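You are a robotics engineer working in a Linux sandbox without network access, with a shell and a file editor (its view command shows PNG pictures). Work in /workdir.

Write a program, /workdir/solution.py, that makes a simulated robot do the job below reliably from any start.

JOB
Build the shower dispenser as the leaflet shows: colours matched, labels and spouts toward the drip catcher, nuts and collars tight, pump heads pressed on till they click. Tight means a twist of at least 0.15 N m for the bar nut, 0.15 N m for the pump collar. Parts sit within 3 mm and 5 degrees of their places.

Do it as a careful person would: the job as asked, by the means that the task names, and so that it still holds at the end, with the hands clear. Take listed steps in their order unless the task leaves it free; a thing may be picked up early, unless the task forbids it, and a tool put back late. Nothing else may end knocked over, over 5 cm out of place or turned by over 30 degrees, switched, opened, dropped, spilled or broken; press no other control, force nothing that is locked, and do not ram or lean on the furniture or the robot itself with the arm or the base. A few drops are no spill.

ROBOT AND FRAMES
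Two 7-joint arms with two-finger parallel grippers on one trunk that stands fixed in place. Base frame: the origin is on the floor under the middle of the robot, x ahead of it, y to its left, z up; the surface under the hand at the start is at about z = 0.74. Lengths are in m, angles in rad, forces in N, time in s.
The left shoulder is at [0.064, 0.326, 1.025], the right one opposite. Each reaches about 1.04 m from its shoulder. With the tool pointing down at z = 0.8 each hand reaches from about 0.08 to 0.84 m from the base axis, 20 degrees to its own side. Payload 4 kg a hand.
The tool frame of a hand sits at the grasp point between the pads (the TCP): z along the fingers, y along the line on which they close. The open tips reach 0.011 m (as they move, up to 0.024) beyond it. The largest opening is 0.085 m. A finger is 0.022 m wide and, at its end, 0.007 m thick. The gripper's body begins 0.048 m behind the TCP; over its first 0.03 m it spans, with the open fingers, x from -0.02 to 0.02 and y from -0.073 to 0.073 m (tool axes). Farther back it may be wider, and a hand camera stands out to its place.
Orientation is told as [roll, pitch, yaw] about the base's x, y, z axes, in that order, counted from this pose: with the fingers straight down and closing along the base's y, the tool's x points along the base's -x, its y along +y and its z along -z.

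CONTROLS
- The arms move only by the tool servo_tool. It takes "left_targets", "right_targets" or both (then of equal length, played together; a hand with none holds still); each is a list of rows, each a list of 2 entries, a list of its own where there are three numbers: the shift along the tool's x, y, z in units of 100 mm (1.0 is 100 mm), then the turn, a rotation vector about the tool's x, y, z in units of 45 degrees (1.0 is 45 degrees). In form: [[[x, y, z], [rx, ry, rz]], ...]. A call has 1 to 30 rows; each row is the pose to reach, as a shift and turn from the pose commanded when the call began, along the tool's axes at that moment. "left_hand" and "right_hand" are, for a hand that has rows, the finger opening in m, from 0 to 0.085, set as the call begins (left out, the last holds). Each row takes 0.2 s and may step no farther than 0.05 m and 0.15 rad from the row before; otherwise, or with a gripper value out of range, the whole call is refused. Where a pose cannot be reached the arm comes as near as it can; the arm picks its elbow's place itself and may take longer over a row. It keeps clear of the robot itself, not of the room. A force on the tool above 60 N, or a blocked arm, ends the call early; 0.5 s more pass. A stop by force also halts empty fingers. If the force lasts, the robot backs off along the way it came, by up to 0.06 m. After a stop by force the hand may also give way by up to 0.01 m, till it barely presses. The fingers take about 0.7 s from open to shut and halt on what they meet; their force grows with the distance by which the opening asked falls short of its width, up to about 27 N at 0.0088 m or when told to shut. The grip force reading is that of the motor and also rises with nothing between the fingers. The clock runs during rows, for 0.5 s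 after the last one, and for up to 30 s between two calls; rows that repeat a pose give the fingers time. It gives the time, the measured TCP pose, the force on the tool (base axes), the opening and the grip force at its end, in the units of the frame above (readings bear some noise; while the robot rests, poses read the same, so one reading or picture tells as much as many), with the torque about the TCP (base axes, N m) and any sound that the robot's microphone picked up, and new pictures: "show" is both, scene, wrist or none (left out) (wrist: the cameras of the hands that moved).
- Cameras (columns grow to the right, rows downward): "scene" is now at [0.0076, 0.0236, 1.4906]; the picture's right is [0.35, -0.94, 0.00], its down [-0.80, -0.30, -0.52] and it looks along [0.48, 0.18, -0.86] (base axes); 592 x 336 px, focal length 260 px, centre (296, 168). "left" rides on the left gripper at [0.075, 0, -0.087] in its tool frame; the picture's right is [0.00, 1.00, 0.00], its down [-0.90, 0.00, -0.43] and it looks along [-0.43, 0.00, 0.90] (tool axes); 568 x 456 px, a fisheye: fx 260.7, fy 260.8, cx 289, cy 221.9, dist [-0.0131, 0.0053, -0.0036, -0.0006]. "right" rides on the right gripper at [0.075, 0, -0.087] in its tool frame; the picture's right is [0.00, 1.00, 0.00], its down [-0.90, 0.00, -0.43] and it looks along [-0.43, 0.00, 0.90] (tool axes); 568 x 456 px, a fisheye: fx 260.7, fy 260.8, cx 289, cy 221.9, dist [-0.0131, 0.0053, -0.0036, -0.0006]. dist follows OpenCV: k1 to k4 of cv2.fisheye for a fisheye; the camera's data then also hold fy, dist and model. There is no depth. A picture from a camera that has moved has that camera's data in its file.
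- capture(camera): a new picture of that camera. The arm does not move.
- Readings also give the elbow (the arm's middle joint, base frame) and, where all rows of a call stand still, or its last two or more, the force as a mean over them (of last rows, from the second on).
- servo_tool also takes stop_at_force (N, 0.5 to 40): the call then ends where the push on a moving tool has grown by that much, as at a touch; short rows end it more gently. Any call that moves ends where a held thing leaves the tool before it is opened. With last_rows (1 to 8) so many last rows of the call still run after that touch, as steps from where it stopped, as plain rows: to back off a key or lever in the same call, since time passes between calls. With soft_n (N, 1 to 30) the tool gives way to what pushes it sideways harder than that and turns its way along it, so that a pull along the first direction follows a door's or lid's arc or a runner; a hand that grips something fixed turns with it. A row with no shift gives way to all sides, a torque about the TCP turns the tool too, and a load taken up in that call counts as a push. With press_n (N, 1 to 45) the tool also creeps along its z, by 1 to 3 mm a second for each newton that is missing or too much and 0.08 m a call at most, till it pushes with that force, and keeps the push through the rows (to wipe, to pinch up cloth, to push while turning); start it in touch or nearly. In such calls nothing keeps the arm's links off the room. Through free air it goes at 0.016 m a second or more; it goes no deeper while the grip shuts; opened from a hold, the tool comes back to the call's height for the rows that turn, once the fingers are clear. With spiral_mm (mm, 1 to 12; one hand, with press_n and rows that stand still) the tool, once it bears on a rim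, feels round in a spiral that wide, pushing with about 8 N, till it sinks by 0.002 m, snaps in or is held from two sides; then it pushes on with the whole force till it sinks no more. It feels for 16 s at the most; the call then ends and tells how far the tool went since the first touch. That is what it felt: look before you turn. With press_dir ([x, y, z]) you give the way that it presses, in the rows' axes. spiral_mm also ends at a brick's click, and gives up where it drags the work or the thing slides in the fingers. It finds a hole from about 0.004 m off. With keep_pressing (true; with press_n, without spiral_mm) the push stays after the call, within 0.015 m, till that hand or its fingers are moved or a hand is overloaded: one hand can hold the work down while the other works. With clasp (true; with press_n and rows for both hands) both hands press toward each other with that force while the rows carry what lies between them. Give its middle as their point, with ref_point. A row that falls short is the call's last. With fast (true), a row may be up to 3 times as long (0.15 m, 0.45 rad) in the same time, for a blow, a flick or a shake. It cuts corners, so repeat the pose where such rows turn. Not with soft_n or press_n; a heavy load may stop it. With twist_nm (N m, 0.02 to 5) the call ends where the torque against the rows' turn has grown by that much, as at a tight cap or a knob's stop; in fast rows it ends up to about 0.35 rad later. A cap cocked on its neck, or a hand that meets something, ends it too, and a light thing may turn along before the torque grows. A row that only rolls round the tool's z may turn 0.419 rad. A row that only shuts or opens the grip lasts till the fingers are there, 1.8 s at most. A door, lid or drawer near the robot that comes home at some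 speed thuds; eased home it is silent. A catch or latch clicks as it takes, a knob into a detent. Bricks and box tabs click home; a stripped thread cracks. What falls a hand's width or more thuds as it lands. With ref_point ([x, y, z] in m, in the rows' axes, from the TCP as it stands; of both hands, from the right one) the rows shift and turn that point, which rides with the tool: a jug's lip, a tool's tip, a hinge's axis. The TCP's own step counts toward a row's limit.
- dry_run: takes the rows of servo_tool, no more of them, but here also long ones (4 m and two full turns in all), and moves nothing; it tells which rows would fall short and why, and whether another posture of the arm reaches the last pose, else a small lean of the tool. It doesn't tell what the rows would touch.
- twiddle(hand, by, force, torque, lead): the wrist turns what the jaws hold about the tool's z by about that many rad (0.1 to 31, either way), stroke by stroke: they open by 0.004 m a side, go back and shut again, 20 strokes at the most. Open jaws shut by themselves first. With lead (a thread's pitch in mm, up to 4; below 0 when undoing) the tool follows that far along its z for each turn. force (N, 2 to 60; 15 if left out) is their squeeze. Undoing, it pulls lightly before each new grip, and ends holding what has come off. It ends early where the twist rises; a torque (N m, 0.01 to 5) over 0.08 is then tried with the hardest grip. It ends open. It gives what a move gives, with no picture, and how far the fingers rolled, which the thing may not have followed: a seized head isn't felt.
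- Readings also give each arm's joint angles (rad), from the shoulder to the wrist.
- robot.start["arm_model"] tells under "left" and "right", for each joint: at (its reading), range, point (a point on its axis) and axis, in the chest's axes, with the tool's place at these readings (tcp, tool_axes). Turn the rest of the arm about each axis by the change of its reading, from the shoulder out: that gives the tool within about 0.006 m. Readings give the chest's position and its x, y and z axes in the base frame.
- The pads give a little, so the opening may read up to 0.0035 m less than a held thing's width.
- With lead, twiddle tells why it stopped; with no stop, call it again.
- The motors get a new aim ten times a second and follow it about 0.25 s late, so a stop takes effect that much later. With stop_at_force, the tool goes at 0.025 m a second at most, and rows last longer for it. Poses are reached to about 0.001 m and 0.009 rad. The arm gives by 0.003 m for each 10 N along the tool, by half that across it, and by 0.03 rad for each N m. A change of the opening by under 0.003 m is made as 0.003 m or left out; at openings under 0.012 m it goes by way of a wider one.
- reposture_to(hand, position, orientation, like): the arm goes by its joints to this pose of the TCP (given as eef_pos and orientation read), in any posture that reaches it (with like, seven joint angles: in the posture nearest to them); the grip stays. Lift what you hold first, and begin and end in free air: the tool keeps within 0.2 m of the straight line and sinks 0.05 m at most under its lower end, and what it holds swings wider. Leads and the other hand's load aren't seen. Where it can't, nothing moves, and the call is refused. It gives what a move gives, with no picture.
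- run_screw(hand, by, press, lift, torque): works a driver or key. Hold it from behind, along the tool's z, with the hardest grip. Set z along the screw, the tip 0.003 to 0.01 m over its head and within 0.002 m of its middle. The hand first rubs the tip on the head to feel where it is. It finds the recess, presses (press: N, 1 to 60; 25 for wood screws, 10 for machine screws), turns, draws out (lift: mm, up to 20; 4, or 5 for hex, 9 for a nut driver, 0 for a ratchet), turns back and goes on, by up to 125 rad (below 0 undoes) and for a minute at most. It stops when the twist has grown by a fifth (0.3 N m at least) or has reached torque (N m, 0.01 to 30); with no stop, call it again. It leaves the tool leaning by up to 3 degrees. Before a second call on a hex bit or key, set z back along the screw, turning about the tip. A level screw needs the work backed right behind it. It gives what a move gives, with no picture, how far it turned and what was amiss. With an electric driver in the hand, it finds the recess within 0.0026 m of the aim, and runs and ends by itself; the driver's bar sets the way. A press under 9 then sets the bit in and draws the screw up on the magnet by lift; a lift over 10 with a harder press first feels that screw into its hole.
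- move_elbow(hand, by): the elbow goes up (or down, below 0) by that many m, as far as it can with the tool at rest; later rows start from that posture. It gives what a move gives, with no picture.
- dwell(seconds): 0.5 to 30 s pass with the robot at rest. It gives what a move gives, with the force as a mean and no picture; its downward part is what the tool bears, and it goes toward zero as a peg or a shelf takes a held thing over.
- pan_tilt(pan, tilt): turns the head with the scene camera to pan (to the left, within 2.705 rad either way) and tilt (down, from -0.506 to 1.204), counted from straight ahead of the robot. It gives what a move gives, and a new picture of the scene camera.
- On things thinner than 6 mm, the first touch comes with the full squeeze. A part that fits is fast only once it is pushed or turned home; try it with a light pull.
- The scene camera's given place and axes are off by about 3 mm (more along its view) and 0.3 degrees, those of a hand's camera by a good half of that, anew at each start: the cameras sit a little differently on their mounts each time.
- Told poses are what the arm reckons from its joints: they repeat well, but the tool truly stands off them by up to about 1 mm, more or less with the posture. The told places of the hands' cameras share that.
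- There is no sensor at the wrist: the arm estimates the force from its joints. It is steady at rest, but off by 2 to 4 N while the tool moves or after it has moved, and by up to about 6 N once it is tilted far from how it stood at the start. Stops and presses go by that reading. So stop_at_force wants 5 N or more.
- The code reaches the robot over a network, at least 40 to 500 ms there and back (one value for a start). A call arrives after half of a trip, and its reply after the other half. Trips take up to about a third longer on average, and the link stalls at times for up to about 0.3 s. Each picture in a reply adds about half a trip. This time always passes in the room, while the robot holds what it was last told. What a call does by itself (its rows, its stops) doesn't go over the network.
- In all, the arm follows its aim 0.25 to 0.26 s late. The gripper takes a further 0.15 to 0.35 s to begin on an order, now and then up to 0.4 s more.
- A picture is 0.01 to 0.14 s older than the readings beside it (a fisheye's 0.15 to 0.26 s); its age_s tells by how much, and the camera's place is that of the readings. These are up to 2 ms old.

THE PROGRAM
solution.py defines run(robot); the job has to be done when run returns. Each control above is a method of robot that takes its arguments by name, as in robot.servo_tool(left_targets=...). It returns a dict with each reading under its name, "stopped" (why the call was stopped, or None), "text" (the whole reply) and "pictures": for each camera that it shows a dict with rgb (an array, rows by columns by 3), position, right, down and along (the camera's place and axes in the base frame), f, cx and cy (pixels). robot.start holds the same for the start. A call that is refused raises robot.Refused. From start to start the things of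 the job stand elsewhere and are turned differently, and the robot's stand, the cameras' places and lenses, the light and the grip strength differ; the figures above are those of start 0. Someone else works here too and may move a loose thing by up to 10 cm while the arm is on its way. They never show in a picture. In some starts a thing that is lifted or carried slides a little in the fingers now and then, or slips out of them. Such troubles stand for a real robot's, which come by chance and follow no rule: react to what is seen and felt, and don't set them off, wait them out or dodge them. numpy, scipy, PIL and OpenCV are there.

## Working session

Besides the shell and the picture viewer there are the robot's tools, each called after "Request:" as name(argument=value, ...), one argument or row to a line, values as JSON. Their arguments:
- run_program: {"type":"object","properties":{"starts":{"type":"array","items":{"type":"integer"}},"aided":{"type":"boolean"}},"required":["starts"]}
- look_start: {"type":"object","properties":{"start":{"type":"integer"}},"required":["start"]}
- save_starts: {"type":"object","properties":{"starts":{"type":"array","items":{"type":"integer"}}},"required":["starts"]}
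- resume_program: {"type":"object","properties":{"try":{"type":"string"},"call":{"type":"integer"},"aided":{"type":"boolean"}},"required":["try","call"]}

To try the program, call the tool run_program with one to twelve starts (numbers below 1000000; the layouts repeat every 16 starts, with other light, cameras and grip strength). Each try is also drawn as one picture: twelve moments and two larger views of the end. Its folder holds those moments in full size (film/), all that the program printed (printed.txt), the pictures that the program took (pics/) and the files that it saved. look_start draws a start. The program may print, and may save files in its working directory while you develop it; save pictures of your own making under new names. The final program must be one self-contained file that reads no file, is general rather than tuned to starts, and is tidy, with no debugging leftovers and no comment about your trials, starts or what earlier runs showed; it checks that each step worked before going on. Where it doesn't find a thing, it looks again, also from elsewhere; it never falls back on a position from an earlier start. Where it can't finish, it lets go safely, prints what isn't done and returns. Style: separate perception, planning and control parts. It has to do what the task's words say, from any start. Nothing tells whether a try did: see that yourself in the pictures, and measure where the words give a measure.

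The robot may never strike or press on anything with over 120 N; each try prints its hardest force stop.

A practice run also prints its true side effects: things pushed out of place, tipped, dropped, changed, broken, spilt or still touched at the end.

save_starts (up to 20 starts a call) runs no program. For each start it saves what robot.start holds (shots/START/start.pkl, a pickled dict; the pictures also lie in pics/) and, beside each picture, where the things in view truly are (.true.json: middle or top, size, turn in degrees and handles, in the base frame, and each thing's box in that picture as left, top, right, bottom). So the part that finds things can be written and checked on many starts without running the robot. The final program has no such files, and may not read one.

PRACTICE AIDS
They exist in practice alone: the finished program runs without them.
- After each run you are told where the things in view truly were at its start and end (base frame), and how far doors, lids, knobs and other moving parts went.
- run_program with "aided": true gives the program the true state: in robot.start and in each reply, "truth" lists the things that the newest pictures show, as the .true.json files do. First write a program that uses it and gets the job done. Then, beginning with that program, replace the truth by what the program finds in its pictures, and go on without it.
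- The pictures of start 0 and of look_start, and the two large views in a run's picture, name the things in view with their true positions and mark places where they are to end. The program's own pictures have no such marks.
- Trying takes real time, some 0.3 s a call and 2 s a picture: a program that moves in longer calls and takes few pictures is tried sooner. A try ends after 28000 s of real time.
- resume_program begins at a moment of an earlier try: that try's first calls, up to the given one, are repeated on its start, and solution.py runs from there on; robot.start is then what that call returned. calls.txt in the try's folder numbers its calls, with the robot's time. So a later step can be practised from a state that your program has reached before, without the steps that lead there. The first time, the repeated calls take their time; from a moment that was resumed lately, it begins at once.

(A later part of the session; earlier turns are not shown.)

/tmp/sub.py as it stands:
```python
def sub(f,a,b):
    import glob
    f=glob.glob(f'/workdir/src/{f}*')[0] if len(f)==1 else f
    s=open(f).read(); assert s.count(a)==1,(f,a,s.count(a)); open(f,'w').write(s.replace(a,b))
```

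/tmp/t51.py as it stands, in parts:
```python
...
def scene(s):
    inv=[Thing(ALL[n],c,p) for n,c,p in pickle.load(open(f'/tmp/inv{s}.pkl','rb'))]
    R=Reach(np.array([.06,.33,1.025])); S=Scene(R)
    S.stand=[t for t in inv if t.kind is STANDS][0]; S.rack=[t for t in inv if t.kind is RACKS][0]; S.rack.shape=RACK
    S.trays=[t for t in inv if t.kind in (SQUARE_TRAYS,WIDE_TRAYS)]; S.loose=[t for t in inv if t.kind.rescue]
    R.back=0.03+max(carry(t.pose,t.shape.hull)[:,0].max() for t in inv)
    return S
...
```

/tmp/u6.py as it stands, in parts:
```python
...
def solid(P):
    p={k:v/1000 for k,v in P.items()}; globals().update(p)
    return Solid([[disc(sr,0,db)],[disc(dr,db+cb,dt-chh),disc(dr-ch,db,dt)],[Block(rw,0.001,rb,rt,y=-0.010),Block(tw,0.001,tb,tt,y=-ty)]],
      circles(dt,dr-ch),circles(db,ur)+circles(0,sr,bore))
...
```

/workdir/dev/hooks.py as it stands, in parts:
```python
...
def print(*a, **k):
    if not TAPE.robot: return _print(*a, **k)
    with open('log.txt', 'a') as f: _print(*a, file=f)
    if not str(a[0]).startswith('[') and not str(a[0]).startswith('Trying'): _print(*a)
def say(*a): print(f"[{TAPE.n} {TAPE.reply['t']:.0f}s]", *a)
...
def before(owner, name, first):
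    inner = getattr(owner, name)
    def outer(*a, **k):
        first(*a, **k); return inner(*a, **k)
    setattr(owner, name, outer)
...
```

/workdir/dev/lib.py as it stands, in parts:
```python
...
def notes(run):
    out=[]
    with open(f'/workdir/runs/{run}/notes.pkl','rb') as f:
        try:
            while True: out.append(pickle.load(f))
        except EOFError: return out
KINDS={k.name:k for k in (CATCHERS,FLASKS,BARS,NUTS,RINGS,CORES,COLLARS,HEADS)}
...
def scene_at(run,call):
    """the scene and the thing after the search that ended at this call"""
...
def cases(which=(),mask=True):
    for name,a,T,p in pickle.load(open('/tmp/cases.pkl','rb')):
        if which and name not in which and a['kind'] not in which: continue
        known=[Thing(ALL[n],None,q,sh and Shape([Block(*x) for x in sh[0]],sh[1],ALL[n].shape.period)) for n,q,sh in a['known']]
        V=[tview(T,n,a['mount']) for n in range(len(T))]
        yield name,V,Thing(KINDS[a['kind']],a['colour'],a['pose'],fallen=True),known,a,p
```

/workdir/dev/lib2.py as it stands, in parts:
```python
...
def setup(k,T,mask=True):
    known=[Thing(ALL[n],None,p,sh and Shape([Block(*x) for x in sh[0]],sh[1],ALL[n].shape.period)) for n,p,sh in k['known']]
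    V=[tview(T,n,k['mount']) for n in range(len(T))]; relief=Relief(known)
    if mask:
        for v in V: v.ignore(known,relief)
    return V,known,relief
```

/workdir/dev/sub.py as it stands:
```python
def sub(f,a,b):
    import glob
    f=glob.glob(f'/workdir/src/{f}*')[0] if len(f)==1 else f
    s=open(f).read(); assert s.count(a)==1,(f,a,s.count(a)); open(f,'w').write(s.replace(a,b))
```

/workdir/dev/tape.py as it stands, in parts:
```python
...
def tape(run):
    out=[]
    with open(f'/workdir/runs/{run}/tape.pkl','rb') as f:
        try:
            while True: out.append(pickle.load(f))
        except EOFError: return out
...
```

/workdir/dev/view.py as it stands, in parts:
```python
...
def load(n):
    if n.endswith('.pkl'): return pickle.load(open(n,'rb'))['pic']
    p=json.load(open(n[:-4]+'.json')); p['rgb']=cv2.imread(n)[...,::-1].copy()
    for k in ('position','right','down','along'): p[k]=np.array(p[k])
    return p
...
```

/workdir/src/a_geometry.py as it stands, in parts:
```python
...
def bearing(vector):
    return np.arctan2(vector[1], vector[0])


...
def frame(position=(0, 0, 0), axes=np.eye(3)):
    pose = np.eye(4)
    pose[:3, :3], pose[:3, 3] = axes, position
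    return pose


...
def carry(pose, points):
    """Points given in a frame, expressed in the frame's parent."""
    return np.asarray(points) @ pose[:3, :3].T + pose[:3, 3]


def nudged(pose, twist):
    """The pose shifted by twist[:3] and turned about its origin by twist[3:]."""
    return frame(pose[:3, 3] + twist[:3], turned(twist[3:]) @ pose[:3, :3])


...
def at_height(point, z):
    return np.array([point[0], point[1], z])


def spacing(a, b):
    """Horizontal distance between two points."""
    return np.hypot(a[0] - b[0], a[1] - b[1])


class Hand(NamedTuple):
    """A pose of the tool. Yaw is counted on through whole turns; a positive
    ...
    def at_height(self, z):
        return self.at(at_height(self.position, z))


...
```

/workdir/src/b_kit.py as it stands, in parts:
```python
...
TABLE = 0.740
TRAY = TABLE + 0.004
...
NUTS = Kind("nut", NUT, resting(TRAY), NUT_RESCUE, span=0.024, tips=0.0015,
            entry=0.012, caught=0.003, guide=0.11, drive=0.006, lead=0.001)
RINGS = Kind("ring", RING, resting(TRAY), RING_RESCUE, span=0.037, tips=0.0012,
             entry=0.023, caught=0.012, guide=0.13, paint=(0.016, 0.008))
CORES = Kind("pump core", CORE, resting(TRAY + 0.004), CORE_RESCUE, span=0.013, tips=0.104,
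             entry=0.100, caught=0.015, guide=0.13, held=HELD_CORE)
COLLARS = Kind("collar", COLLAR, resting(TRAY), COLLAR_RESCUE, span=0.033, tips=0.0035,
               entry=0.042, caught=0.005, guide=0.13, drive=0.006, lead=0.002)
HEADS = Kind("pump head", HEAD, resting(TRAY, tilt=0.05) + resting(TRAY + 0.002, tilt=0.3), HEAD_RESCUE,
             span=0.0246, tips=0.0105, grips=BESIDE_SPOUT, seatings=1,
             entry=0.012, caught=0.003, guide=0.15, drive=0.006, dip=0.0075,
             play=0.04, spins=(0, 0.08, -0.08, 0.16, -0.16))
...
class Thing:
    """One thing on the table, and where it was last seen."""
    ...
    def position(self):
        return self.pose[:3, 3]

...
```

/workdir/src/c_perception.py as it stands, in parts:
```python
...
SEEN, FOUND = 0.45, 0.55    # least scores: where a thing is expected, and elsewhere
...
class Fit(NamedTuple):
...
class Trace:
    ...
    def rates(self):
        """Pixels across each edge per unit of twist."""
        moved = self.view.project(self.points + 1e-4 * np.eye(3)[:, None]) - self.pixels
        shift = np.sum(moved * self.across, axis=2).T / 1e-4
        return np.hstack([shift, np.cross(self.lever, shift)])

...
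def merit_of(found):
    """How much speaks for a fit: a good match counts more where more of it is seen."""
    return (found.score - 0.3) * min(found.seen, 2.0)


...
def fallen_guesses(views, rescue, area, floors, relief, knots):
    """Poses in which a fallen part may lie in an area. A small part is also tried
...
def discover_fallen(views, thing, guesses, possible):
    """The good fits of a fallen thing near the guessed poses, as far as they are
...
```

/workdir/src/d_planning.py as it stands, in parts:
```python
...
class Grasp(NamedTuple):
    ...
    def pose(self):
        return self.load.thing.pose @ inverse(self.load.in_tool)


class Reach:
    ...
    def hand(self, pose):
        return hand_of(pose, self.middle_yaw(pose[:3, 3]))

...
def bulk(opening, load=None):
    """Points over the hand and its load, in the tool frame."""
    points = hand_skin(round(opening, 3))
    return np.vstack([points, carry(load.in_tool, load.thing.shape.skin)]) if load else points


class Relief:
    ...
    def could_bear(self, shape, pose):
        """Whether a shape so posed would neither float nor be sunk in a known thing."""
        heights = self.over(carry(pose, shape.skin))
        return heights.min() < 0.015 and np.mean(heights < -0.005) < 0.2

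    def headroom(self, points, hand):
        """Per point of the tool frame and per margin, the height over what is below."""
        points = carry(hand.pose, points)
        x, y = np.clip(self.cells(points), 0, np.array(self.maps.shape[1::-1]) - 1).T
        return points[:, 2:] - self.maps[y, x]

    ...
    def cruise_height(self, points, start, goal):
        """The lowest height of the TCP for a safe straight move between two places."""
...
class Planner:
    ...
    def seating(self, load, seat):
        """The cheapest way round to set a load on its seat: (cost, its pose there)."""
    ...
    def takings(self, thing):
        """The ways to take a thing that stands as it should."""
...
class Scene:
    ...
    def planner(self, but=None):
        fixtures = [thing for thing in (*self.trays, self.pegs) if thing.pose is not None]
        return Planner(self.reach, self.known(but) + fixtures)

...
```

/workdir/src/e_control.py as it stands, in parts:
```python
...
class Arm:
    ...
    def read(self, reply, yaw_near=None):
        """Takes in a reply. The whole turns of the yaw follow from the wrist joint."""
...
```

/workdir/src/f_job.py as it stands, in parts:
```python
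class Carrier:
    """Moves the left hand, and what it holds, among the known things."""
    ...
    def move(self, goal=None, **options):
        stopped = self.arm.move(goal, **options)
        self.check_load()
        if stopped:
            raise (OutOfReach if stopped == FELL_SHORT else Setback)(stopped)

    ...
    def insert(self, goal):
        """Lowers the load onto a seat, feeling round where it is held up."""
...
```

```bash
cd /workdir; cat > /tmp/u9.py <<'E'
import pickle,numpy as np
R=sorted(pickle.load(open('/tmp/ex0.pkl','rb'))+pickle.load(open('/tmp/ex1.pkl','rb')),key=lambda r:(r[2],r[0]))
for kind in sorted({r[2] for r in R}):
    print('##',kind)
    for ok in (True,False):
        print(' ok' if ok else ' no',' | '.join(f"{r[1]} {r[4][0][1]:.2f}/{r[4][0][3]:.2f}" if ok else f"{r[4][0][1]:.2f}/{r[4][0][3]:.2f}" for r in R if r[2]==kind and r[3]==ok and r[4]), '; none:',[r[1] if ok else '' for r in R if r[2]==kind and r[3]==ok and not r[4]] if ok else sum(1 for r in R if r[2]==kind and r[3]==ok and not r[4]))
E
python3 /tmp/u9.py
```

```text
## bar
 ok 029/101:122 0.88/0.87 | 029/109:191 0.89/0.89 | 029/111:230 0.92/0.91 | 031/112:127 0.89/0.87 | 031/118:181 0.87/0.86 | 032/130:176 0.91/0.89 | 032/131:178 0.86/0.85 | 032/136:123 0.86/0.83 | 032/136:146 0.88/0.86 | 032/139:127 0.91/0.90 | 034/136:122 0.88/0.82 ; none: []
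 no  ; none: 0
## collar
 ok 028/48:577 0.43/0.37 | 028/48:730 0.64/0.59 | 028/48:759 0.79/0.78 | 028/48:817 0.87/0.85 | 028/56:660 0.85/0.84 | 028/56:724 0.86/0.85 | 028/57:757 0.88/0.87 | 028/63:666 0.77/0.73 | 028/63:695 0.64/0.63 | 028/63:724 0.79/0.77 | 028/63:776 0.75/0.74 | 028/63:806 0.54/0.51 | 028/63:835 0.72/0.70 | 028/63:865 0.54/0.54 | 028/63:894 0.71/0.70 | 028/63:923 0.58/0.58 | 032/139:384 0.69/0.68 | 032/139:413 0.63/0.61 | 032/139:442 0.74/0.72 ; none: ['028/48:520', '028/57:687', '028/63:620', '028/63:639']
 no  ; none: 2
## drip catcher
 ok 028/57:67 0.80/0.79 | 029/109:57 0.83/0.82 | 031/118:57 0.84/0.83 | 033/139:57 0.83/0.83 | 033/147:69 0.81/0.79 ; none: []
 no  ; none: 0
## flask
 ok 029/111:97 0.74/0.59 | 029/111:168 0.81/0.81 | 031/118:117 0.75/0.74 | 032/130:100 0.76/0.66 | 032/130:118 0.80/0.78 | 032/131:97 0.72/0.69 | 032/131:115 0.75/0.71 | 034/150:111 0.83/0.80 | 034/157:107 0.84/0.82 ; none: []
 no  ; none: 0
## nut
 ok 028/48:154 0.87/0.86 | 028/48:183 0.85/0.84 | 028/56:153 0.40/0.30 | 028/57:197 0.76/0.73 | 028/57:226 0.85/0.85 | 028/63:160 0.83/0.81 | 029/105:173 0.81/0.80 | 029/105:202 0.83/0.82 | 030/102:136 0.82/0.80 | 030/105:120 0.68/0.66 | 030/105:149 0.62/0.58 | 030/105:178 0.86/0.84 | 030/108:150 0.81/0.80 | 030/115:131 0.86/0.85 | 030/115:160 0.79/0.78 | 030/115:189 0.53/0.52 | 031/112:174 0.83/0.82 | 032/136:221 0.63/0.62 | 033/141:181 0.83/0.82 | 034/150:180 0.84/0.83 ; none: ['028/56:170', '028/56:174', '028/56:182']
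 no  ; none: 0
## pump core
 ok 028/48:348 0.41/-0.05 | 028/48:369 0.46/-0.10 | 028/56:527 0.69/0.38 | 028/56:545 0.71/0.47 | 028/56:582 0.72/0.53 | 028/57:400 0.38/-0.03 | 028/63:513 0.66/0.44 | 028/63:542 0.74/0.48 | 031/118:360 0.74/0.51 ; none: ['028/48:405', '028/56:373', '028/56:398', '028/56:419', '028/56:439', '028/56:461', '028/57:468', '028/57:489', '028/57:525', '028/63:372', '028/63:400', '028/63:450']
 no 0.38/0.00 ; none: 17
## pump head
 ok 028/48:885 0.70/0.69 | 028/48:915 0.62/0.57 | 028/48:938 0.57/0.36 | 028/56:818 0.45/-0.05 | 028/63:1068 0.73/0.71 | 028/63:1097 0.69/0.68 | 029/102:462 0.74/0.70 | 029/108:488 0.62/0.60 | 029/108:517 0.60/0.59 | 029/108:547 0.53/0.49 | 029/108:651 0.44/0.24 | 029/108:917 0.43/0.24 | 029/108:2076 0.48/-0.00 | 029/108:2092 0.39/0.02 | 029/108:2108 0.47/0.04 | 029/108:2248 0.43/0.11 | 029/108:2264 0.40/-0.04 | 030/102:279 0.72/0.67 | 030/102:309 0.60/0.55 | 030/105:312 0.71/0.64 | 030/105:341 0.44/-0.00 | 030/105:386 0.61/0.56 | 030/105:415 0.62/0.58 | 030/105:441 0.71/0.69 | 030/105:500 0.63/0.62 | 030/108:257 0.71/0.69 | 030/108:306 0.71/0.69 | 030/108:340 0.65/0.63 | 030/108:370 0.54/0.50 | 030/108:450 0.40/0.36 | 030/108:473 0.43/0.38 | 030/108:496 0.49/0.47 | 030/108:519 0.48/0.45 | 030/108:542 0.47/0.46 | 030/115:357 0.73/0.71 | 032/118:438 0.76/0.75 | 032/118:488 0.72/0.64 | 032/118:518 0.66/0.64 | 032/118:548 0.73/0.69 | 033/139:446 0.76/0.71 | 033/139:475 0.66/0.64 | 033/146:421 0.73/0.69 | 034/150:476 0.71/0.68 | 034/150:551 0.70/0.69 | 036/161:442 0.66/0.61 | 036/161:472 0.66/0.62 | 036/166:398 0.74/0.71 ; none: ['028/48:1101', '028/48:1163', '028/48:1202', '028/48:1224', '028/48:1246', '028/48:1269']
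 no 0.59/0.51 | 0.46/0.20 | 0.39/0.13 | 0.39/0.04 | 0.41/0.00 | 0.49/-0.05 | 0.43/0.22 | 0.41/0.02 | 0.42/0.06 | 0.37/0.23 | 0.39/-0.04 | 0.37/-0.09 | 0.39/-0.02 | 0.39/-0.00 | 0.39/0.04 | 0.44/-0.15 | 0.40/0.19 | 0.37/0.28 | 0.42/0.03 | 0.39/-0.01 | 0.45/-0.04 | 0.41/0.07 | 0.40/0.21 | 0.39/0.32 | 0.40/0.02 | 0.38/-0.17 | 0.42/0.11 | 0.37/0.25 | 0.39/0.03 | 0.38/0.24 | 0.37/0.01 | 0.38/0.16 | 0.38/-0.09 | 0.43/0.15 | 0.41/0.03 | 0.38/-0.05 | 0.39/-0.02 | 0.41/0.12 | 0.40/0.00 | 0.37/0.31 | 0.39/0.05 | 0.40/0.02 | 0.48/-0.04 | 0.41/0.16 ; none: 17
## ring
 ok 028/48:269 0.92/0.91 | 028/56:245 0.85/0.83 | 028/56:273 0.92/0.91 | 028/57:313 0.90/0.90 | 028/63:248 0.91/0.91 | 028/63:316 0.93/0.92 | 032/118:217 0.88/0.87 ; none: []
 no  ; none: 0
```

```bash
cd /workdir; cat > /tmp/e2.py <<'E'
import sys; sys.path.insert(0,'/workdir/dev')
from sub import sub
sub('c','''    seen: float     # the length of edge in sight, as a share of all in one view
''','''    seen: float     # the length of edge in sight, as a share of all in one view
    least: float    # the score of the edges that run in the direction that matches worst

    @property
    def all_round(self):
        """A score that one long edge of something else cannot earn."""
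        return (self.score + self.least) / 2
''')
sub('c','''    """Refines a pose. The rows of leeway are the twists by which it may be off."""''',
'''    """Refines a pose. The rows of leeway are the twists by which it may be off, two shifts first."""''')
sub('c','return Fit(pose, 0.0, 0.0)','return Fit(pose, 0.0, 0.0, 0.0)')
sub('c','''    return Fit(nudged(pose, amounts @ leeway), np.average(evidence, weights=weights),
               max(trace.seen for trace in traces))''',
'''    shares = weights * np.cos(bearing(rates.T) - np.arange(8)[:, None] * np.pi / 8) ** 2 + 1e-9
    return Fit(nudged(pose, amounts @ leeway), np.average(evidence, weights=weights),
               max(trace.seen for trace in traces), np.min(shares @ evidence / shares.sum(axis=1)))''')
sub('c','return (found.score - 0.3) * min(found.seen, 2.0)','return (found.all_round - 0.25) * min(found.seen, 2.0)')
sub('c','found.score - 20 * sunk','found.score - 40 * sunk')
sub('f','if not fits or (thing.strayed and fits[0].score < SEEN + 0.03):','if not fits or fits[0].all_round < (0.42 if thing.strayed else 0.35):')
E
python3 /tmp/e2.py; grep -n "Fit(" src/* dev/hooks.py; cat > /tmp/u10.py <<'E'
exec(open('/workdir/dev/lib2.py').read())
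import os
out=[]
for d in sorted(glob.glob('/workdir/runs/0[23]*_start*')):
    run=os.path.basename(d)
    if run<'029' or not os.path.exists(d+'/notes.pkl'): continue
    N=notes(run); T=None; cnt=0
    for i,(tag,n,k) in enumerate(N):
        if tag=='search' and 4<k['views']<=12:
            ok=None
            for tag2,n2,k2 in N[i+1:]:
                if tag2=='search' and k2['views']>4: break
                if tag2=='searched' and k2['ok']: ok=k2['pose']; break
            if ok is None or (run=='029_start108' and n>560) or (run=='030_start108' and n>400): continue
            T=T or tape(run)
            ns=[m for m in range(n+1) if T[m][2]['pictures']][-k['views']:]
            out.append((f'{run[:3]}/{run[9:]}:{n}',k,carry(ok,KINDS[k['kind']].shape.middle)[:2],[T[m] for m in ns]))
for name,k,T,p in pickle.load(open('/tmp/cases.pkl','rb')):
    if len(T)==9 and p is not None: out.append((name,k,np.array(p),T))
pickle.dump(out,open('/tmp/wide.pkl','wb')); print(len(out))
E
dev/py /tmp/u10.py; cat > /tmp/u11.py <<'E'
exec(open('/workdir/dev/lib2.py').read())
part=int(sys.argv[1]); only=sys.argv[2:]
for i,(name,k,p,T) in enumerate(pickle.load(open('/tmp/wide.pkl','rb'))):
    if i%2!=part or k['kind'] in ('bar','flask','drip catcher','ring') and i%6>1: continue
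    if only and name not in only: continue
    V,known,relief=setup(k,T); t=Thing(KINDS[k['kind']],k['colour'],None,fallen=True); R=t.kind.rescue
    back=0.03+max(carry(x.pose,x.shape.hull)[:,0].max() for x in known)
    poss=lambda p: carry(p,R.solid.middle)[0]<back and relief.could_bear(t.shape,p)
    floors=[TRAY + 0.003, *(TABLE + perch for perch in R.perches)]
    fs=discover_fallen(V,t,fallen_guesses(V,R,(k['low'],k['high']),floors,relief,5),poss)
    print(name,k['kind'],' '.join(f"{'*' if spacing(carry(f.pose,t.shape.middle),p)<0.03 else ''}{merit_of(f):.2f}({f.score:.2f}/{f.least:.2f})" for f in fs[:4]),flush=True)
E
export OMP_NUM_THREADS=1 OPENBLAS_NUM_THREADS=1; (dev/py /tmp/u11.py 0 > /tmp/w0.txt & dev/py /tmp/u11.py 1 > /tmp/w1.txt; wait); sort -k2,3 /tmp/w0.txt /tmp/w1.txt
```

```text
src/c_perception.py:87:class Fit(NamedTuple):
src/c_perception.py:156:            return Fit(pose, 0.0, 0.0, 0.0)
src/c_perception.py:174:    return Fit(nudged(pose, amounts @ leeway), np.average(evidence, weights=weights),
60
Still running in the background as job /tmp/bash_jobs.1000/e1a398c6ab67 (pid 13621).
```

```bash
ls /tmp/bash_jobs.1000/e1a398c6ab67; ps aux | grep u11 | head -3; sort -k2,3 /tmp/w0.txt /tmp/w1.txt; cd /workdir; diff -r old/src10 src | head -80
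```

```text
pid
rc
stderr
stdout
waiter
agent    13658  0.0  0.0   4320  2628 ?        S    14:36   0:00 grep u11
031/112:123 bar *1.18(0.85/0.83) 0.24(0.53/0.21) 0.21(0.59/0.12) 0.19(0.46/0.23)
032/136:142 bar *1.23(0.87/0.86) 0.57(0.60/0.46) 0.46(0.64/0.32) 0.38(0.59/0.34)
034/136:118 bar *1.24(0.88/0.85) 0.51(0.63/0.39) 0.40(0.63/0.27) 0.39(0.59/0.38)
032/136:119 bar *1.24(0.88/0.86) 0.43(0.61/0.32) 0.40(0.63/0.27)
029/101:118 bar *1.31(0.91/0.90) 0.31(0.57/0.24) 0.43(0.63/0.29) 0.11(0.36/0.25)
029/109:187 bar *1.32(0.91/0.91) 0.32(0.59/0.24) 0.27(0.56/0.21) 0.16(0.50/0.19)
63:613 collar *0.33(0.43/0.40) 0.27(0.40/0.37) 0.23(0.37/0.36) 0.21(0.43/0.28)
032/139:369 collar *0.55(0.55/0.50) 0.10(0.41/0.20)
57:683 collar *0.97(0.75/0.72)
63:635 collar 0.50(0.50/0.50) 0.31(0.48/0.33) 0.32(0.45/0.38)
029/111:82 flask *0.69(0.78/0.66) 0.48(0.69/0.52)
56:166 nut *0.30(0.44/0.36)
032/136:206 nut *0.60(0.56/0.54) 0.17(0.34/0.33)
56:140 nut *0.72(0.62/0.61) 0.10(0.33/0.31)
57:182 nut *0.94(0.73/0.71) 0.18(0.41/0.37)
030/105:116 nut *1.01(0.76/0.75)
030/115:116 nut *1.13(0.83/0.80) 1.00(0.77/0.73) 0.12(0.33/0.28)
029/105:158 nut *1.18(0.85/0.83) 0.58(0.57/0.51)
034/150:165 nut *1.22(0.86/0.85) 0.10(0.37/0.23)
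030/102:121 nut *1.23(0.87/0.86) 0.14(0.43/0.36)
033/141:166 nut *1.26(0.88/0.88) 0.33(0.56/0.52)
48:139 nut *1.26(0.89/0.87)
030/108:135 nut *1.26(0.89/0.88) 0.71(0.64/0.58) 0.23(0.47/0.36) 0.19(0.39/0.30)
031/112:159 nut *1.27(0.89/0.88) 0.55(0.65/0.59) 0.15(0.48/0.27)
031/118:347 pump core *0.33(0.72/0.41)
48:401 pump core 
56:358 pump core *0.31(0.64/0.31)
56:514 pump core *0.43(0.69/0.41) 0.41(0.67/0.40)
57:385 pump core *0.33(0.60/0.39)
57:551 pump core 0.39(0.65/0.45) *0.37(0.63/0.40)
63:357 pump core *0.29(0.62/0.27)
63:498 pump core *0.36(0.64/0.36) 0.14(0.49/0.26) 0.12(0.42/0.27)
029/102:447 pump head *0.81(0.67/0.64)
029/108:476 pump head *0.51(0.53/0.48) 0.38(0.46/0.42)
030/102:264 pump head *0.87(0.70/0.66) 0.41(0.49/0.42) 0.27(0.43/0.34)
030/105:297 pump head *0.73(0.63/0.60) 0.55(0.58/0.57)
030/105:371 pump head *0.85(0.70/0.65) 0.24(0.40/0.35) 0.15(0.43/0.25)
030/105:485 pump head *0.67(0.62/0.55) 0.16(0.64/0.12) 0.11(0.35/0.33) 0.11(0.39/0.24)
030/108:327 pump head *0.71(0.63/0.58) 0.52(0.73/0.66) 0.32(0.45/0.39)
030/115:347 pump head *0.74(0.71/0.68) 0.16(0.52/0.22) 0.11(0.46/0.22)
033/139:431 pump head *0.79(0.76/0.71) 0.27(0.47/0.36) 0.28(0.51/0.38)
036/161:427 pump head *0.66(0.66/0.60) 0.18(0.42/0.32)
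48:870 pump head *0.81(0.67/0.65) 0.44(0.49/0.46)
48:971 pump head *0.62(0.62/0.57) 0.21(0.43/0.35) 0.12(0.43/0.23)
56:802 pump head *0.73(0.65/0.59) 0.31(0.42/0.39) 0.21(0.52/0.22) 0.11(0.50/0.14)
032/118:202 ring *1.20(0.85/0.84)
diff -r old/src10/b_kit.py src/b_kit.py
118,120c118,120
<     Solid([HEAD.blocks[:1], [disc(0.0119, 0.0125, 0.024)],
<            [Block(0.0116, 0.001, 0.013, 0.0225, y=-0.010), Block(0.0078, 0.001, 0.0142, 0.019, y=-0.052)]],
<           circles(0.024, 0.0119), circles(0.0125, 0.0119) + circles(0, 0.006, 0.003)),
---
>     Solid([[disc(0.0066, 0, 0.012)], [disc(0.0122, 0.0134, 0.0224), disc(0.0105, 0.012, 0.024)],
>            [Block(0.0113, 0.001, 0.0136, 0.0234, y=-0.010), Block(0.0078, 0.001, 0.0139, 0.019, y=-0.0514)]],
>           circles(0.024, 0.0105), circles(0.012, 0.0113) + circles(0, 0.0066, 0.0033)),
diff -r old/src10/c_perception.py src/c_perception.py
90a91,96
>     least: float    # the score of the edges that run in the direction that matches worst
> 
>     @property
>     def all_round(self):
>         """A score that one long edge of something else cannot earn."""
>         return (self.score + self.least) / 2
143c149
<     """Refines a pose. The rows of leeway are the twists by which it may be off."""
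---
>     """Refines a pose. The rows of leeway are the twists by which it may be off, two shifts first."""
150c156
<             return Fit(pose, 0.0, 0.0)
---
>             return Fit(pose, 0.0, 0.0, 0.0)
166a173
>     shares = weights * np.cos(bearing(rates.T) - np.arange(8)[:, None] * np.pi / 8) ** 2 + 1e-9
168c175
<                max(trace.seen for trace in traces))
---
>                max(trace.seen for trace in traces), np.min(shares @ evidence / shares.sum(axis=1)))
455c462
<     return (found.score - 0.3) * min(found.seen, 2.0)
---
>     return (found.all_round - 0.25) * min(found.seen, 2.0)
468c475
<     return right * merit_of(found._replace(score=found.score - 20 * sunk)), found
---
>     return right * merit_of(found._replace(score=found.score - 40 * sunk)), found
diff -r old/src10/d_planning.py src/d_planning.py
85a86
>     LEVELS = TABLE + np.array([0.035, 0.06, 0.085, 0.106, 0.116, 0.139])   # near the tops of things
109,110c110,111
<         return np.all([self.over(points + rise * rays) > 0
<                        for rise in (0.005, 0.012, 0.025, 0.045, 0.07, 0.095, 0.12)], axis=0)
---
>         rises = [0.005, 0.012, *(np.maximum(level - points[..., 2:], 0.005) for level in self.LEVELS)]
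>         return np.all([self.over(points + rise * rays) > 0 for rise in rises], axis=0)
diff -r old/src10/f_job.py src/f_job.py
245c245
<         if not fits or (thing.strayed and fits[0].score < SEEN + 0.03):
---
>         if not fits or fits[0].all_round < (0.42 if thing.strayed else 0.35):
```

```bash
cd /workdir; cat /tmp/t68.py | head -60; cat dev/extra_drops.py; cat > /tmp/u12.py <<'E'
exec(open('/workdir/dev/lib2.py').read())
S,t,a=scene_at('036_start166',398)
P=S.planner(but=t); seat=S.stand.pose@frame((0,0,0.163))
for o in sorted(P.takings(t),key=lambda o:o.cost)[:14]:
    h=S.reach.hand(o.pose); print(round(o.cost,2),'seat',round(P.seating(o.load,seat)[0],2),'open',o.opening,'yaw',round(h.yaw,2),'pitch',round(h.pitch,2),o.blind,(P.relief.headroom(bulk(o.opening),h)<0).sum(0))
E
dev/py /tmp/u12.py
```

```text
from lib import *
def chain(S,t,seat,n=5):
    for k in range(n):
        t0=time.time(); P=S.planner(but=t); g=P.grasp(t,seat,S.places(but=t))
        if not g.load: print('   none'); return
        h=S.reach.hand(g.pose); c=inverse(g.load.in_tool)
        msg=f'   cost {g.cost:.1f} span {g.load.span:.3f} slack {g.opening-g.load.span:.3f} pitch {h.pitch:.2f} roll {h.roll:.2f} closing {c[:3,1].round(2)} tips {mm(carry(c,(0,0,tip_reach(g.load.span))))} {time.time()-t0:.0f}s'
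        if np.isfinite(P.seating(g.load,seat)[0]): print(msg,'SEAT'); return
        cost,pose=P.landing(g.load,S.places(but=t)); h2=S.reach.hand(pose@inverse(g.load.in_tool))
        print(msg,'-> up',pose[2,:3].round(2),'at',carry(pose,t.shape.middle).round(3),f'pitch {h2.pitch:.2f} foot {carry(pose,t.shape.hull)[:,2].min():.4f}')
        t.pose,t.fallen=list(rests_near(t.kind,pose,P.relief))[0] if pose[2,2]<.9 else (resting_as(levels(t.kind)[1 if t.kind is HEADS else 0],pose),False)
if __name__=='__main__':
  for run,call in [('029_start102',462),('029_start108',488),('029_start108',517),('029_start108',547),('029_start105',173)]:
    S,t,a=scene_at(run,call); print(run,call)
    if t.kind is NUTS: t.pose=frame(at_height(t.position,TRAY+.013),turned([np.pi,0,0])); t.fallen=True
    else: t.pose=list(rests_near(t.kind,t.pose,S.planner(but=t).relief))[0][0]
    step=leaflet(COLOURS)[18 if t.kind is HEADS else 6]
    chain(S,t,S.start(step))
def _build(self):
    right = Arm(self.robot, "right")
    right.move(right.hand.at_height(max(right.hand.position[2], 1.15)))
    right.move(right.hand.at((0.25, -0.58, 1.15)))
    self.carrier.untangle()
    steps = leaflet(self.scout.find_everything())
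    rng = np.random.default_rng(int(self.scene.stand.position[0] * 1e5))
    note('inventory', mount=self.scout.mount, things=[(t.kind.name, t.colour, t.pose) for t in self.scene.known()])
    order = [s for k in (HEADS, CORES, COLLARS, NUTS) for s in steps if s.kind is k] + [steps[7], steps[0], steps[4]] + steps[1:4]
    self.scout.find_label = lambda flask: None
    for step in order:
        try:
            self.begin_step()
            thing = self.choose(step)
            persist(self.pick, thing, step, tries=2)
            here = self.arm.commanded
            goal = self.scene.reach.hand(self.scene.planner().seating(self.carrier.load, self.scene.start(step))[1] @ inverse(self.carrier.load.in_tool))
            z = self.scene.planner().relief.cruise_height(self.carrier.bulk(), here, goal)
            self.carrier.move(here.at_height(z))
            a, b = np.r_[here.position[:2], z, here[1:]], np.r_[goal.position[:2], z, goal[1:]]
            p = a + rng.uniform(0.0, 0.4) * (b - a); self.carrier.move(Hand(p[:3], *p[3:]))
            self.carrier.load = None
            self.arm.move(goal.at_height(z), opening=min(thing.kind.span + 0.02, .085))
            d = b - p; centre = p[:3] + d[:3] * min(1, 0.09 / np.linalg.norm(d[:3])); centre[2] = TRAY
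            self.scene.loose.remove(thing)
            back = self.scene.reach.middle_yaw(centre); calls = []
            for k in (1, 2, 3, 4):
                hand = self.scene.planner().overlook(centre + 0.07 * heading(back + k * TURN / 4), self.carrier.bulk(), floor=0.95)
                if hand: self.scout.look(hand); calls.append(TAPE.n)
            note('drop', kind=thing.kind.name, colour=thing.colour, centre=centre, calls=calls)
        except Setback as e:
            say('setback', e); self.carrier.load = None
            if thing in self.scene.loose: self.scene.loose.remove(thing)
Builder.build = _build
0.89 seat 0.14 open 0.0366 yaw 3.19 pitch 0.05 False [ 0  9 24 51]
1.24 seat 0.02 open 0.0366 yaw 0.05 pitch -0.05 False [ 0  9 24 51]
1.36 seat 0.3 open 0.0366 yaw 3.19 pitch 0.2 False [ 0 10 22 53]
1.38 seat 0.14 open 0.030600000000000002 yaw 3.19 pitch 0.05 False [ 0  0 14 51]
1.64 seat 0.17 open 0.0366 yaw 0.05 pitch 0.1 False [ 0 11 23 50]
1.71 seat 0.17 open 0.0366 yaw 0.05 pitch -0.2 False [ 0 10 22 53]
1.74 seat 0.02 open 0.030600000000000002 yaw 0.05 pitch -0.05 False [ 0  0 14 51]
1.77 seat 0.45 open 0.0366 yaw 3.19 pitch 0.35 False [ 0  9 20 50]
1.81 seat 0.57 open 0.0366 yaw 3.8 pitch 0.19 False [ 0  0  5 74]
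1.82 seat 0.3 open 0.030600000000000002 yaw 3.19 pitch 0.2 False [ 0  0 12 49]
1.89 seat 0.15 open 0.0366 yaw 0.66 pitch -0.19 False [ 0  0  5 74]
2.07 seat 0.17 open 0.030600000000000002 yaw 0.05 pitch 0.1 False [ 0  0 12 50]
2.12 seat 0.73 open 0.0366 yaw 3.8 pitch 0.34 False [ 0  0  1 21]
2.12 seat 0.32 open 0.0366 yaw 0.05 pitch -0.35 False [ 0  9 20 50]
```

```bash
cd /workdir; cat dev/extra_inject.py; cat src/e_control.py; python3 - <<'E'
import sys; sys.path.insert(0,'/workdir/dev')
from sub import sub
sub('d','@ (0.15, 0.05, 0.02)','@ (0.3, 0.06, 0.02)')
E
```

```text
import dataclasses
RNG = None; PENDING = [False]; DONE = set()
_travel = Carrier.travel
def travel(self, goal, **options):
    if self.load and PENDING[0] and goal is not None:
        PENDING[0] = False
        here = self.arm.commanded
        z = max(self.scene.planner().relief.cruise_height(self.bulk(), here, goal), goal.position[2])
        share = RNG.uniform(-0.35, 0.9)
        if share < 0:
            a, b, s = np.r_[here.position, here[1:]], np.r_[here.position[:2], z, here[1:]], 0.6 + 1.6 * share
        else:
            self.move(here.at_height(z))
            a, b, s = np.r_[here.position[:2], z, here[1:]], np.r_[goal.position[:2], z, goal[1:]], share
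        p = a + s * (b - a); self.move(Hand(p[:3], *p[3:]))
        q = p + (b - p) * min(1, 0.16 / (np.linalg.norm((b - p)[:3]) + 1e-6)) * (1 if share > 0 else .1)
        say(f'DROP {self.load.thing.kind.name} share {share:.2f} at', p[:3])
        self.arm.move(Hand(q[:3], *q[3:]), opening=min(self.load.span + 0.012, .085))
        self.arm.move(self.arm.commanded.at_height(z)); self.move(opening=0.0, hold=4)
    return _travel(self, goal, **options)
Carrier.travel = travel
def _build(self):
    global RNG
    right = Arm(self.robot, "right")
    right.move(right.hand.at_height(max(right.hand.position[2], 1.15)))
    right.move(right.hand.at((0.25, -0.58, 1.15)))
    self.carrier.untangle()
    steps = leaflet(self.scout.find_everything())
    RNG = np.random.default_rng(int(self.scene.stand.position[0] * 1e7))
    for k in STEPS:
        step = steps[k]; PENDING[0] = k in DROPPED
        try:
            persist(self.install, step, tries=7)
            self.scene.fitted(self.part, step); say('RESULT ok', step)
        except Setback as e:
            say('RESULT FAILED', step, e)
            if self.carrier.load:
                try: self.carrier.put_back()
                except Setback: self.carrier.load = None
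            if self.part in self.scene.loose: self.part.kind = dataclasses.replace(self.part.kind)
        self.begin_step()
    self.steps = []
Builder.build0 = _build


# =============================================================================
# Control
# =============================================================================

TOUCHED, LOST_HOLD = "force on the tool changed", "left the tool"     # in the robot's replies
FELL_SHORT = "the arm fell short"


class Setback(Exception):
    """Something didn't go as planned, and the step has to be tried afresh."""


class OutOfReach(Setback):
    """The arm doesn't get to a pose."""


class Impasse(Setback):
    """A setback that another try wouldn't get round."""


class Arm:
    """Moves one hand through absolute poses by way of the relative servo rows."""

    STEP, SWING = 0.04, 0.135                           # most per row
    SCATTER = np.diag([0.0005] * 3 + [0.004] * 3) ** 2  # of reached about commanded poses
    DRIFT = np.diag([0.00012] * 3 + [0.0003] * 3) ** 2

    def __init__(self, robot, side):
        self.robot, self.side = robot, side
        self.shoulder = np.add(robot.start["chest position"],
                               at_height(robot.start["arm_model"][side]["point"][0], 0))
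        self.clicked = False
        self.read(robot.start)
        self.resume()

    def read(self, reply, yaw_near=None):
        """Takes in a reply. The whole turns of the yaw follow from the wrist joint."""
        self.reply = reply
        self.clicked |= any(sound in str(reply.get("heard")) for sound in ("snap", "click"))
        self.joints = reply[f"{self.side}_joint angles"]
        self.width = reply[f"{self.side}_grip_width"]
        self.force = np.array(reply[f"{self.side}_ft_force"])
        position = np.array(reply[f"{self.side}_eef_pos"])
        roll, pitch, yaw = reply[f"{self.side}_orientation"]
        if yaw_near is None:
            yaw_near = bearing(position - self.shoulder) + np.pi - self.joints[6]
        self.hand = Hand(position, yaw_near + wrap(yaw - yaw_near), pitch, roll)

    def resume(self):
        """After a call that steers by itself, rows count from where the hand is."""
        self.commanded, self.doubt = self.hand, self.SCATTER.copy()

    def move(self, goal=None, opening=None, step=STEP, hold=0, **options):
        """Goes straight to the goal. Returns why it was stopped, or None."""
        goal = self.commanded if goal is None else goal
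        while True:
            start = np.r_[self.commanded.position, self.commanded[1:]]
            change = np.r_[goal.position, goal[1:]] - start
            count = int(np.ceil(max(np.linalg.norm(change[:3]) / step,
                                    np.abs(change[3:]).sum() / self.SWING, 1e-9)))
            last = count + hold <= 30
            shares = np.minimum(np.arange(1, (count + hold if last else 20) + 1) / count, 1)
            path = [Hand(p[:3], *p[3:]) for p in start + shares[:, None] * change]
            asked = {key: value for key, value in options.items() if last or key != "show"}
            if opening is not None:
                asked[f"{self.side}_hand"], opening = float(opening), None
            stopped = self.follow(path, asked)
            if stopped or last:
                return stopped

    def follow(self, path, options):
        before, to_tool = self.commanded, inverse(self.commanded.pose)
        rows = [[list(step[:3, 3] / 0.1), list(turn_of(step[:3, :3]) / (np.pi / 4))]
                for step in (to_tool @ hand.pose for hand in path)]
        reply = self.robot.servo_tool(**{f"{self.side}_targets": rows}, **options)
        goal, stopped = path[-1], reply["stopped"]
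        self.read(reply, None if stopped and self.side == "left" else goal.yaw)
        travel, miss = goal.position - before.position, self.hand.position - goal.position
        if stopped and TOUCHED in stopped and travel.any():
            line = travel / np.linalg.norm(travel)
            self.commanded = goal.at(goal.position + line * (miss @ line))
        elif stopped or "press_n" in options:
            self.resume()
        elif np.linalg.norm(miss) > 0.012:
            self.resume()
            return FELL_SHORT
        else:
            self.commanded = goal
            if np.linalg.norm(travel) > 0.008 and "stop_at_force" not in options:
                self.reckon(travel)
        return stopped

    def reckon(self, travel):
        """A Kalman step on the commanded pose, which the robot doesn't tell."""
        lever = np.eye(6)
        lever[:3, 3:] = np.cross(np.eye(3), travel).T
        doubt = lever @ self.doubt @ lever.T + self.DRIFT
        gain = doubt @ np.linalg.inv(doubt + self.SCATTER)
        told, seen = self.commanded.pose, self.hand.pose
        error = np.r_[seen[:3, 3] - told[:3, 3], turn_of(seen[:3, :3] @ told[:3, :3].T)]
        self.commanded = hand_of(nudged(told, gain @ error), self.commanded.yaw)
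        self.doubt = doubt - gain @ doubt

    def lower(self, goal, force, step=0.004):
        """Feels its way down to a goal. Returns how far above it the hand ends.
        A stop that comes with headway is tried again, as the force reading drifts."""
        for _ in range(8):
            before = self.hand.position[2]
            stopped = self.move(goal, step=step, stop_at_force=force)
            if TOUCHED not in (stopped or "") or before - self.hand.position[2] < 0.001:
                break
        return self.hand.position[2] - goal.position[2]

    def feel_round(self, force, width_mm):
        """Presses down and spirals till the load sinks."""
        down = self.commanded.pose[:3, :3].T @ -UP
        self.move(hold=1, press_n=force, spiral_mm=width_mm, press_dir=list(down))

    def screw(self, by, lead, torque):
        """Turns what is between the jaws, by up to an angle. Returns the angle rolled,
        and whether the twist rose to the torque."""
        rolled, stopped = 0.0, ""
        for _ in range(8):
            turn = np.copysign(min(abs(by) - rolled, 31), by)
            self.read(self.robot.twiddle(hand=self.side, by=turn, force=15, torque=torque, lead=lead * 1000))
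            rolled += abs(self.reply.get("fingers rolled", 0.0))
            stopped = self.reply["stopped"] or ""
            if rolled > abs(by) - 1 or "rose to the torque" in stopped or "off" in stopped.split():
                break
        self.resume()
        return rolled, "rose to the torque" in stopped

    def tangled(self):
        """Whether the elbow or the wrist has swung over."""
        return self.joints[1] < 0 or max(abs(self.joints[k]) for k in (0, 2, 4)) > 1.7

    def unwind(self):
        """Brings the arm into the posture that Reach reckons with."""
        with suppress(self.robot.Refused):
            self.read(self.robot.reposture_to(
                hand=self.side, position=[0.45, 0.3, 1.12], orientation=[0, 0, 0],
                like=[-0.2, 0.3, -0.4, 1.4, 0.15, 1.45, 2.8]))
            self.resume()
```

```bash
cd /workdir; cat > dev/extra_inject2.py <<'E'
RNG = []; PENDING = [False]; DONE = set()
_travel = Carrier.travel
def travel(self, goal, **options):
    if self.load and PENDING[0] and goal is not None:
        PENDING[0] = False; rng = RNG[0]
        here = self.arm.commanded
        z = max(self.scene.planner().relief.cruise_height(self.bulk(), here, goal), goal.position[2])
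        share = rng.uniform(-0.5, 0.9)
        self.move(here.at_height(z))
        a, b, s = np.r_[here.position[:2], z, here[1:]], np.r_[goal.position[:2], z, goal[1:]], max(share, 0)
        p = a + s * (b - a); self.move(Hand(p[:3], *p[3:]))
        q = p + (b - p) * min(1, 0.16 / (np.linalg.norm((b - p)[:3]) + 1e-6)) * (1 if share > 0 else .02)
        say(f'DROP {self.load.thing.kind.name} share {share:.2f} at', p[:3])
        self.arm.move(Hand(q[:3], *q[3:]), opening=min(self.load.span + 0.012, .085))
        self.arm.move(self.arm.commanded.at_height(z)); self.move(opening=0.0, hold=4)
    return _travel(self, goal, **options)
Carrier.travel = travel
def _arm_drop(b, step):
    if not RNG: RNG.append(np.random.default_rng(int(b.scene.stand.position[0] * 1e7)))
    if step not in DONE:
        DONE.add(step)
        PENDING[0] = RNG[0].random() < {HEADS: .35, CORES: .3, COLLARS: .25, NUTS: .2, RINGS: .15}.get(step.kind, 0.0)
before(Builder, 'install', _arm_drop)
E
cp dev/extra_inject2.py dev/extra.py; dev/build
```

```text
(no output)
```

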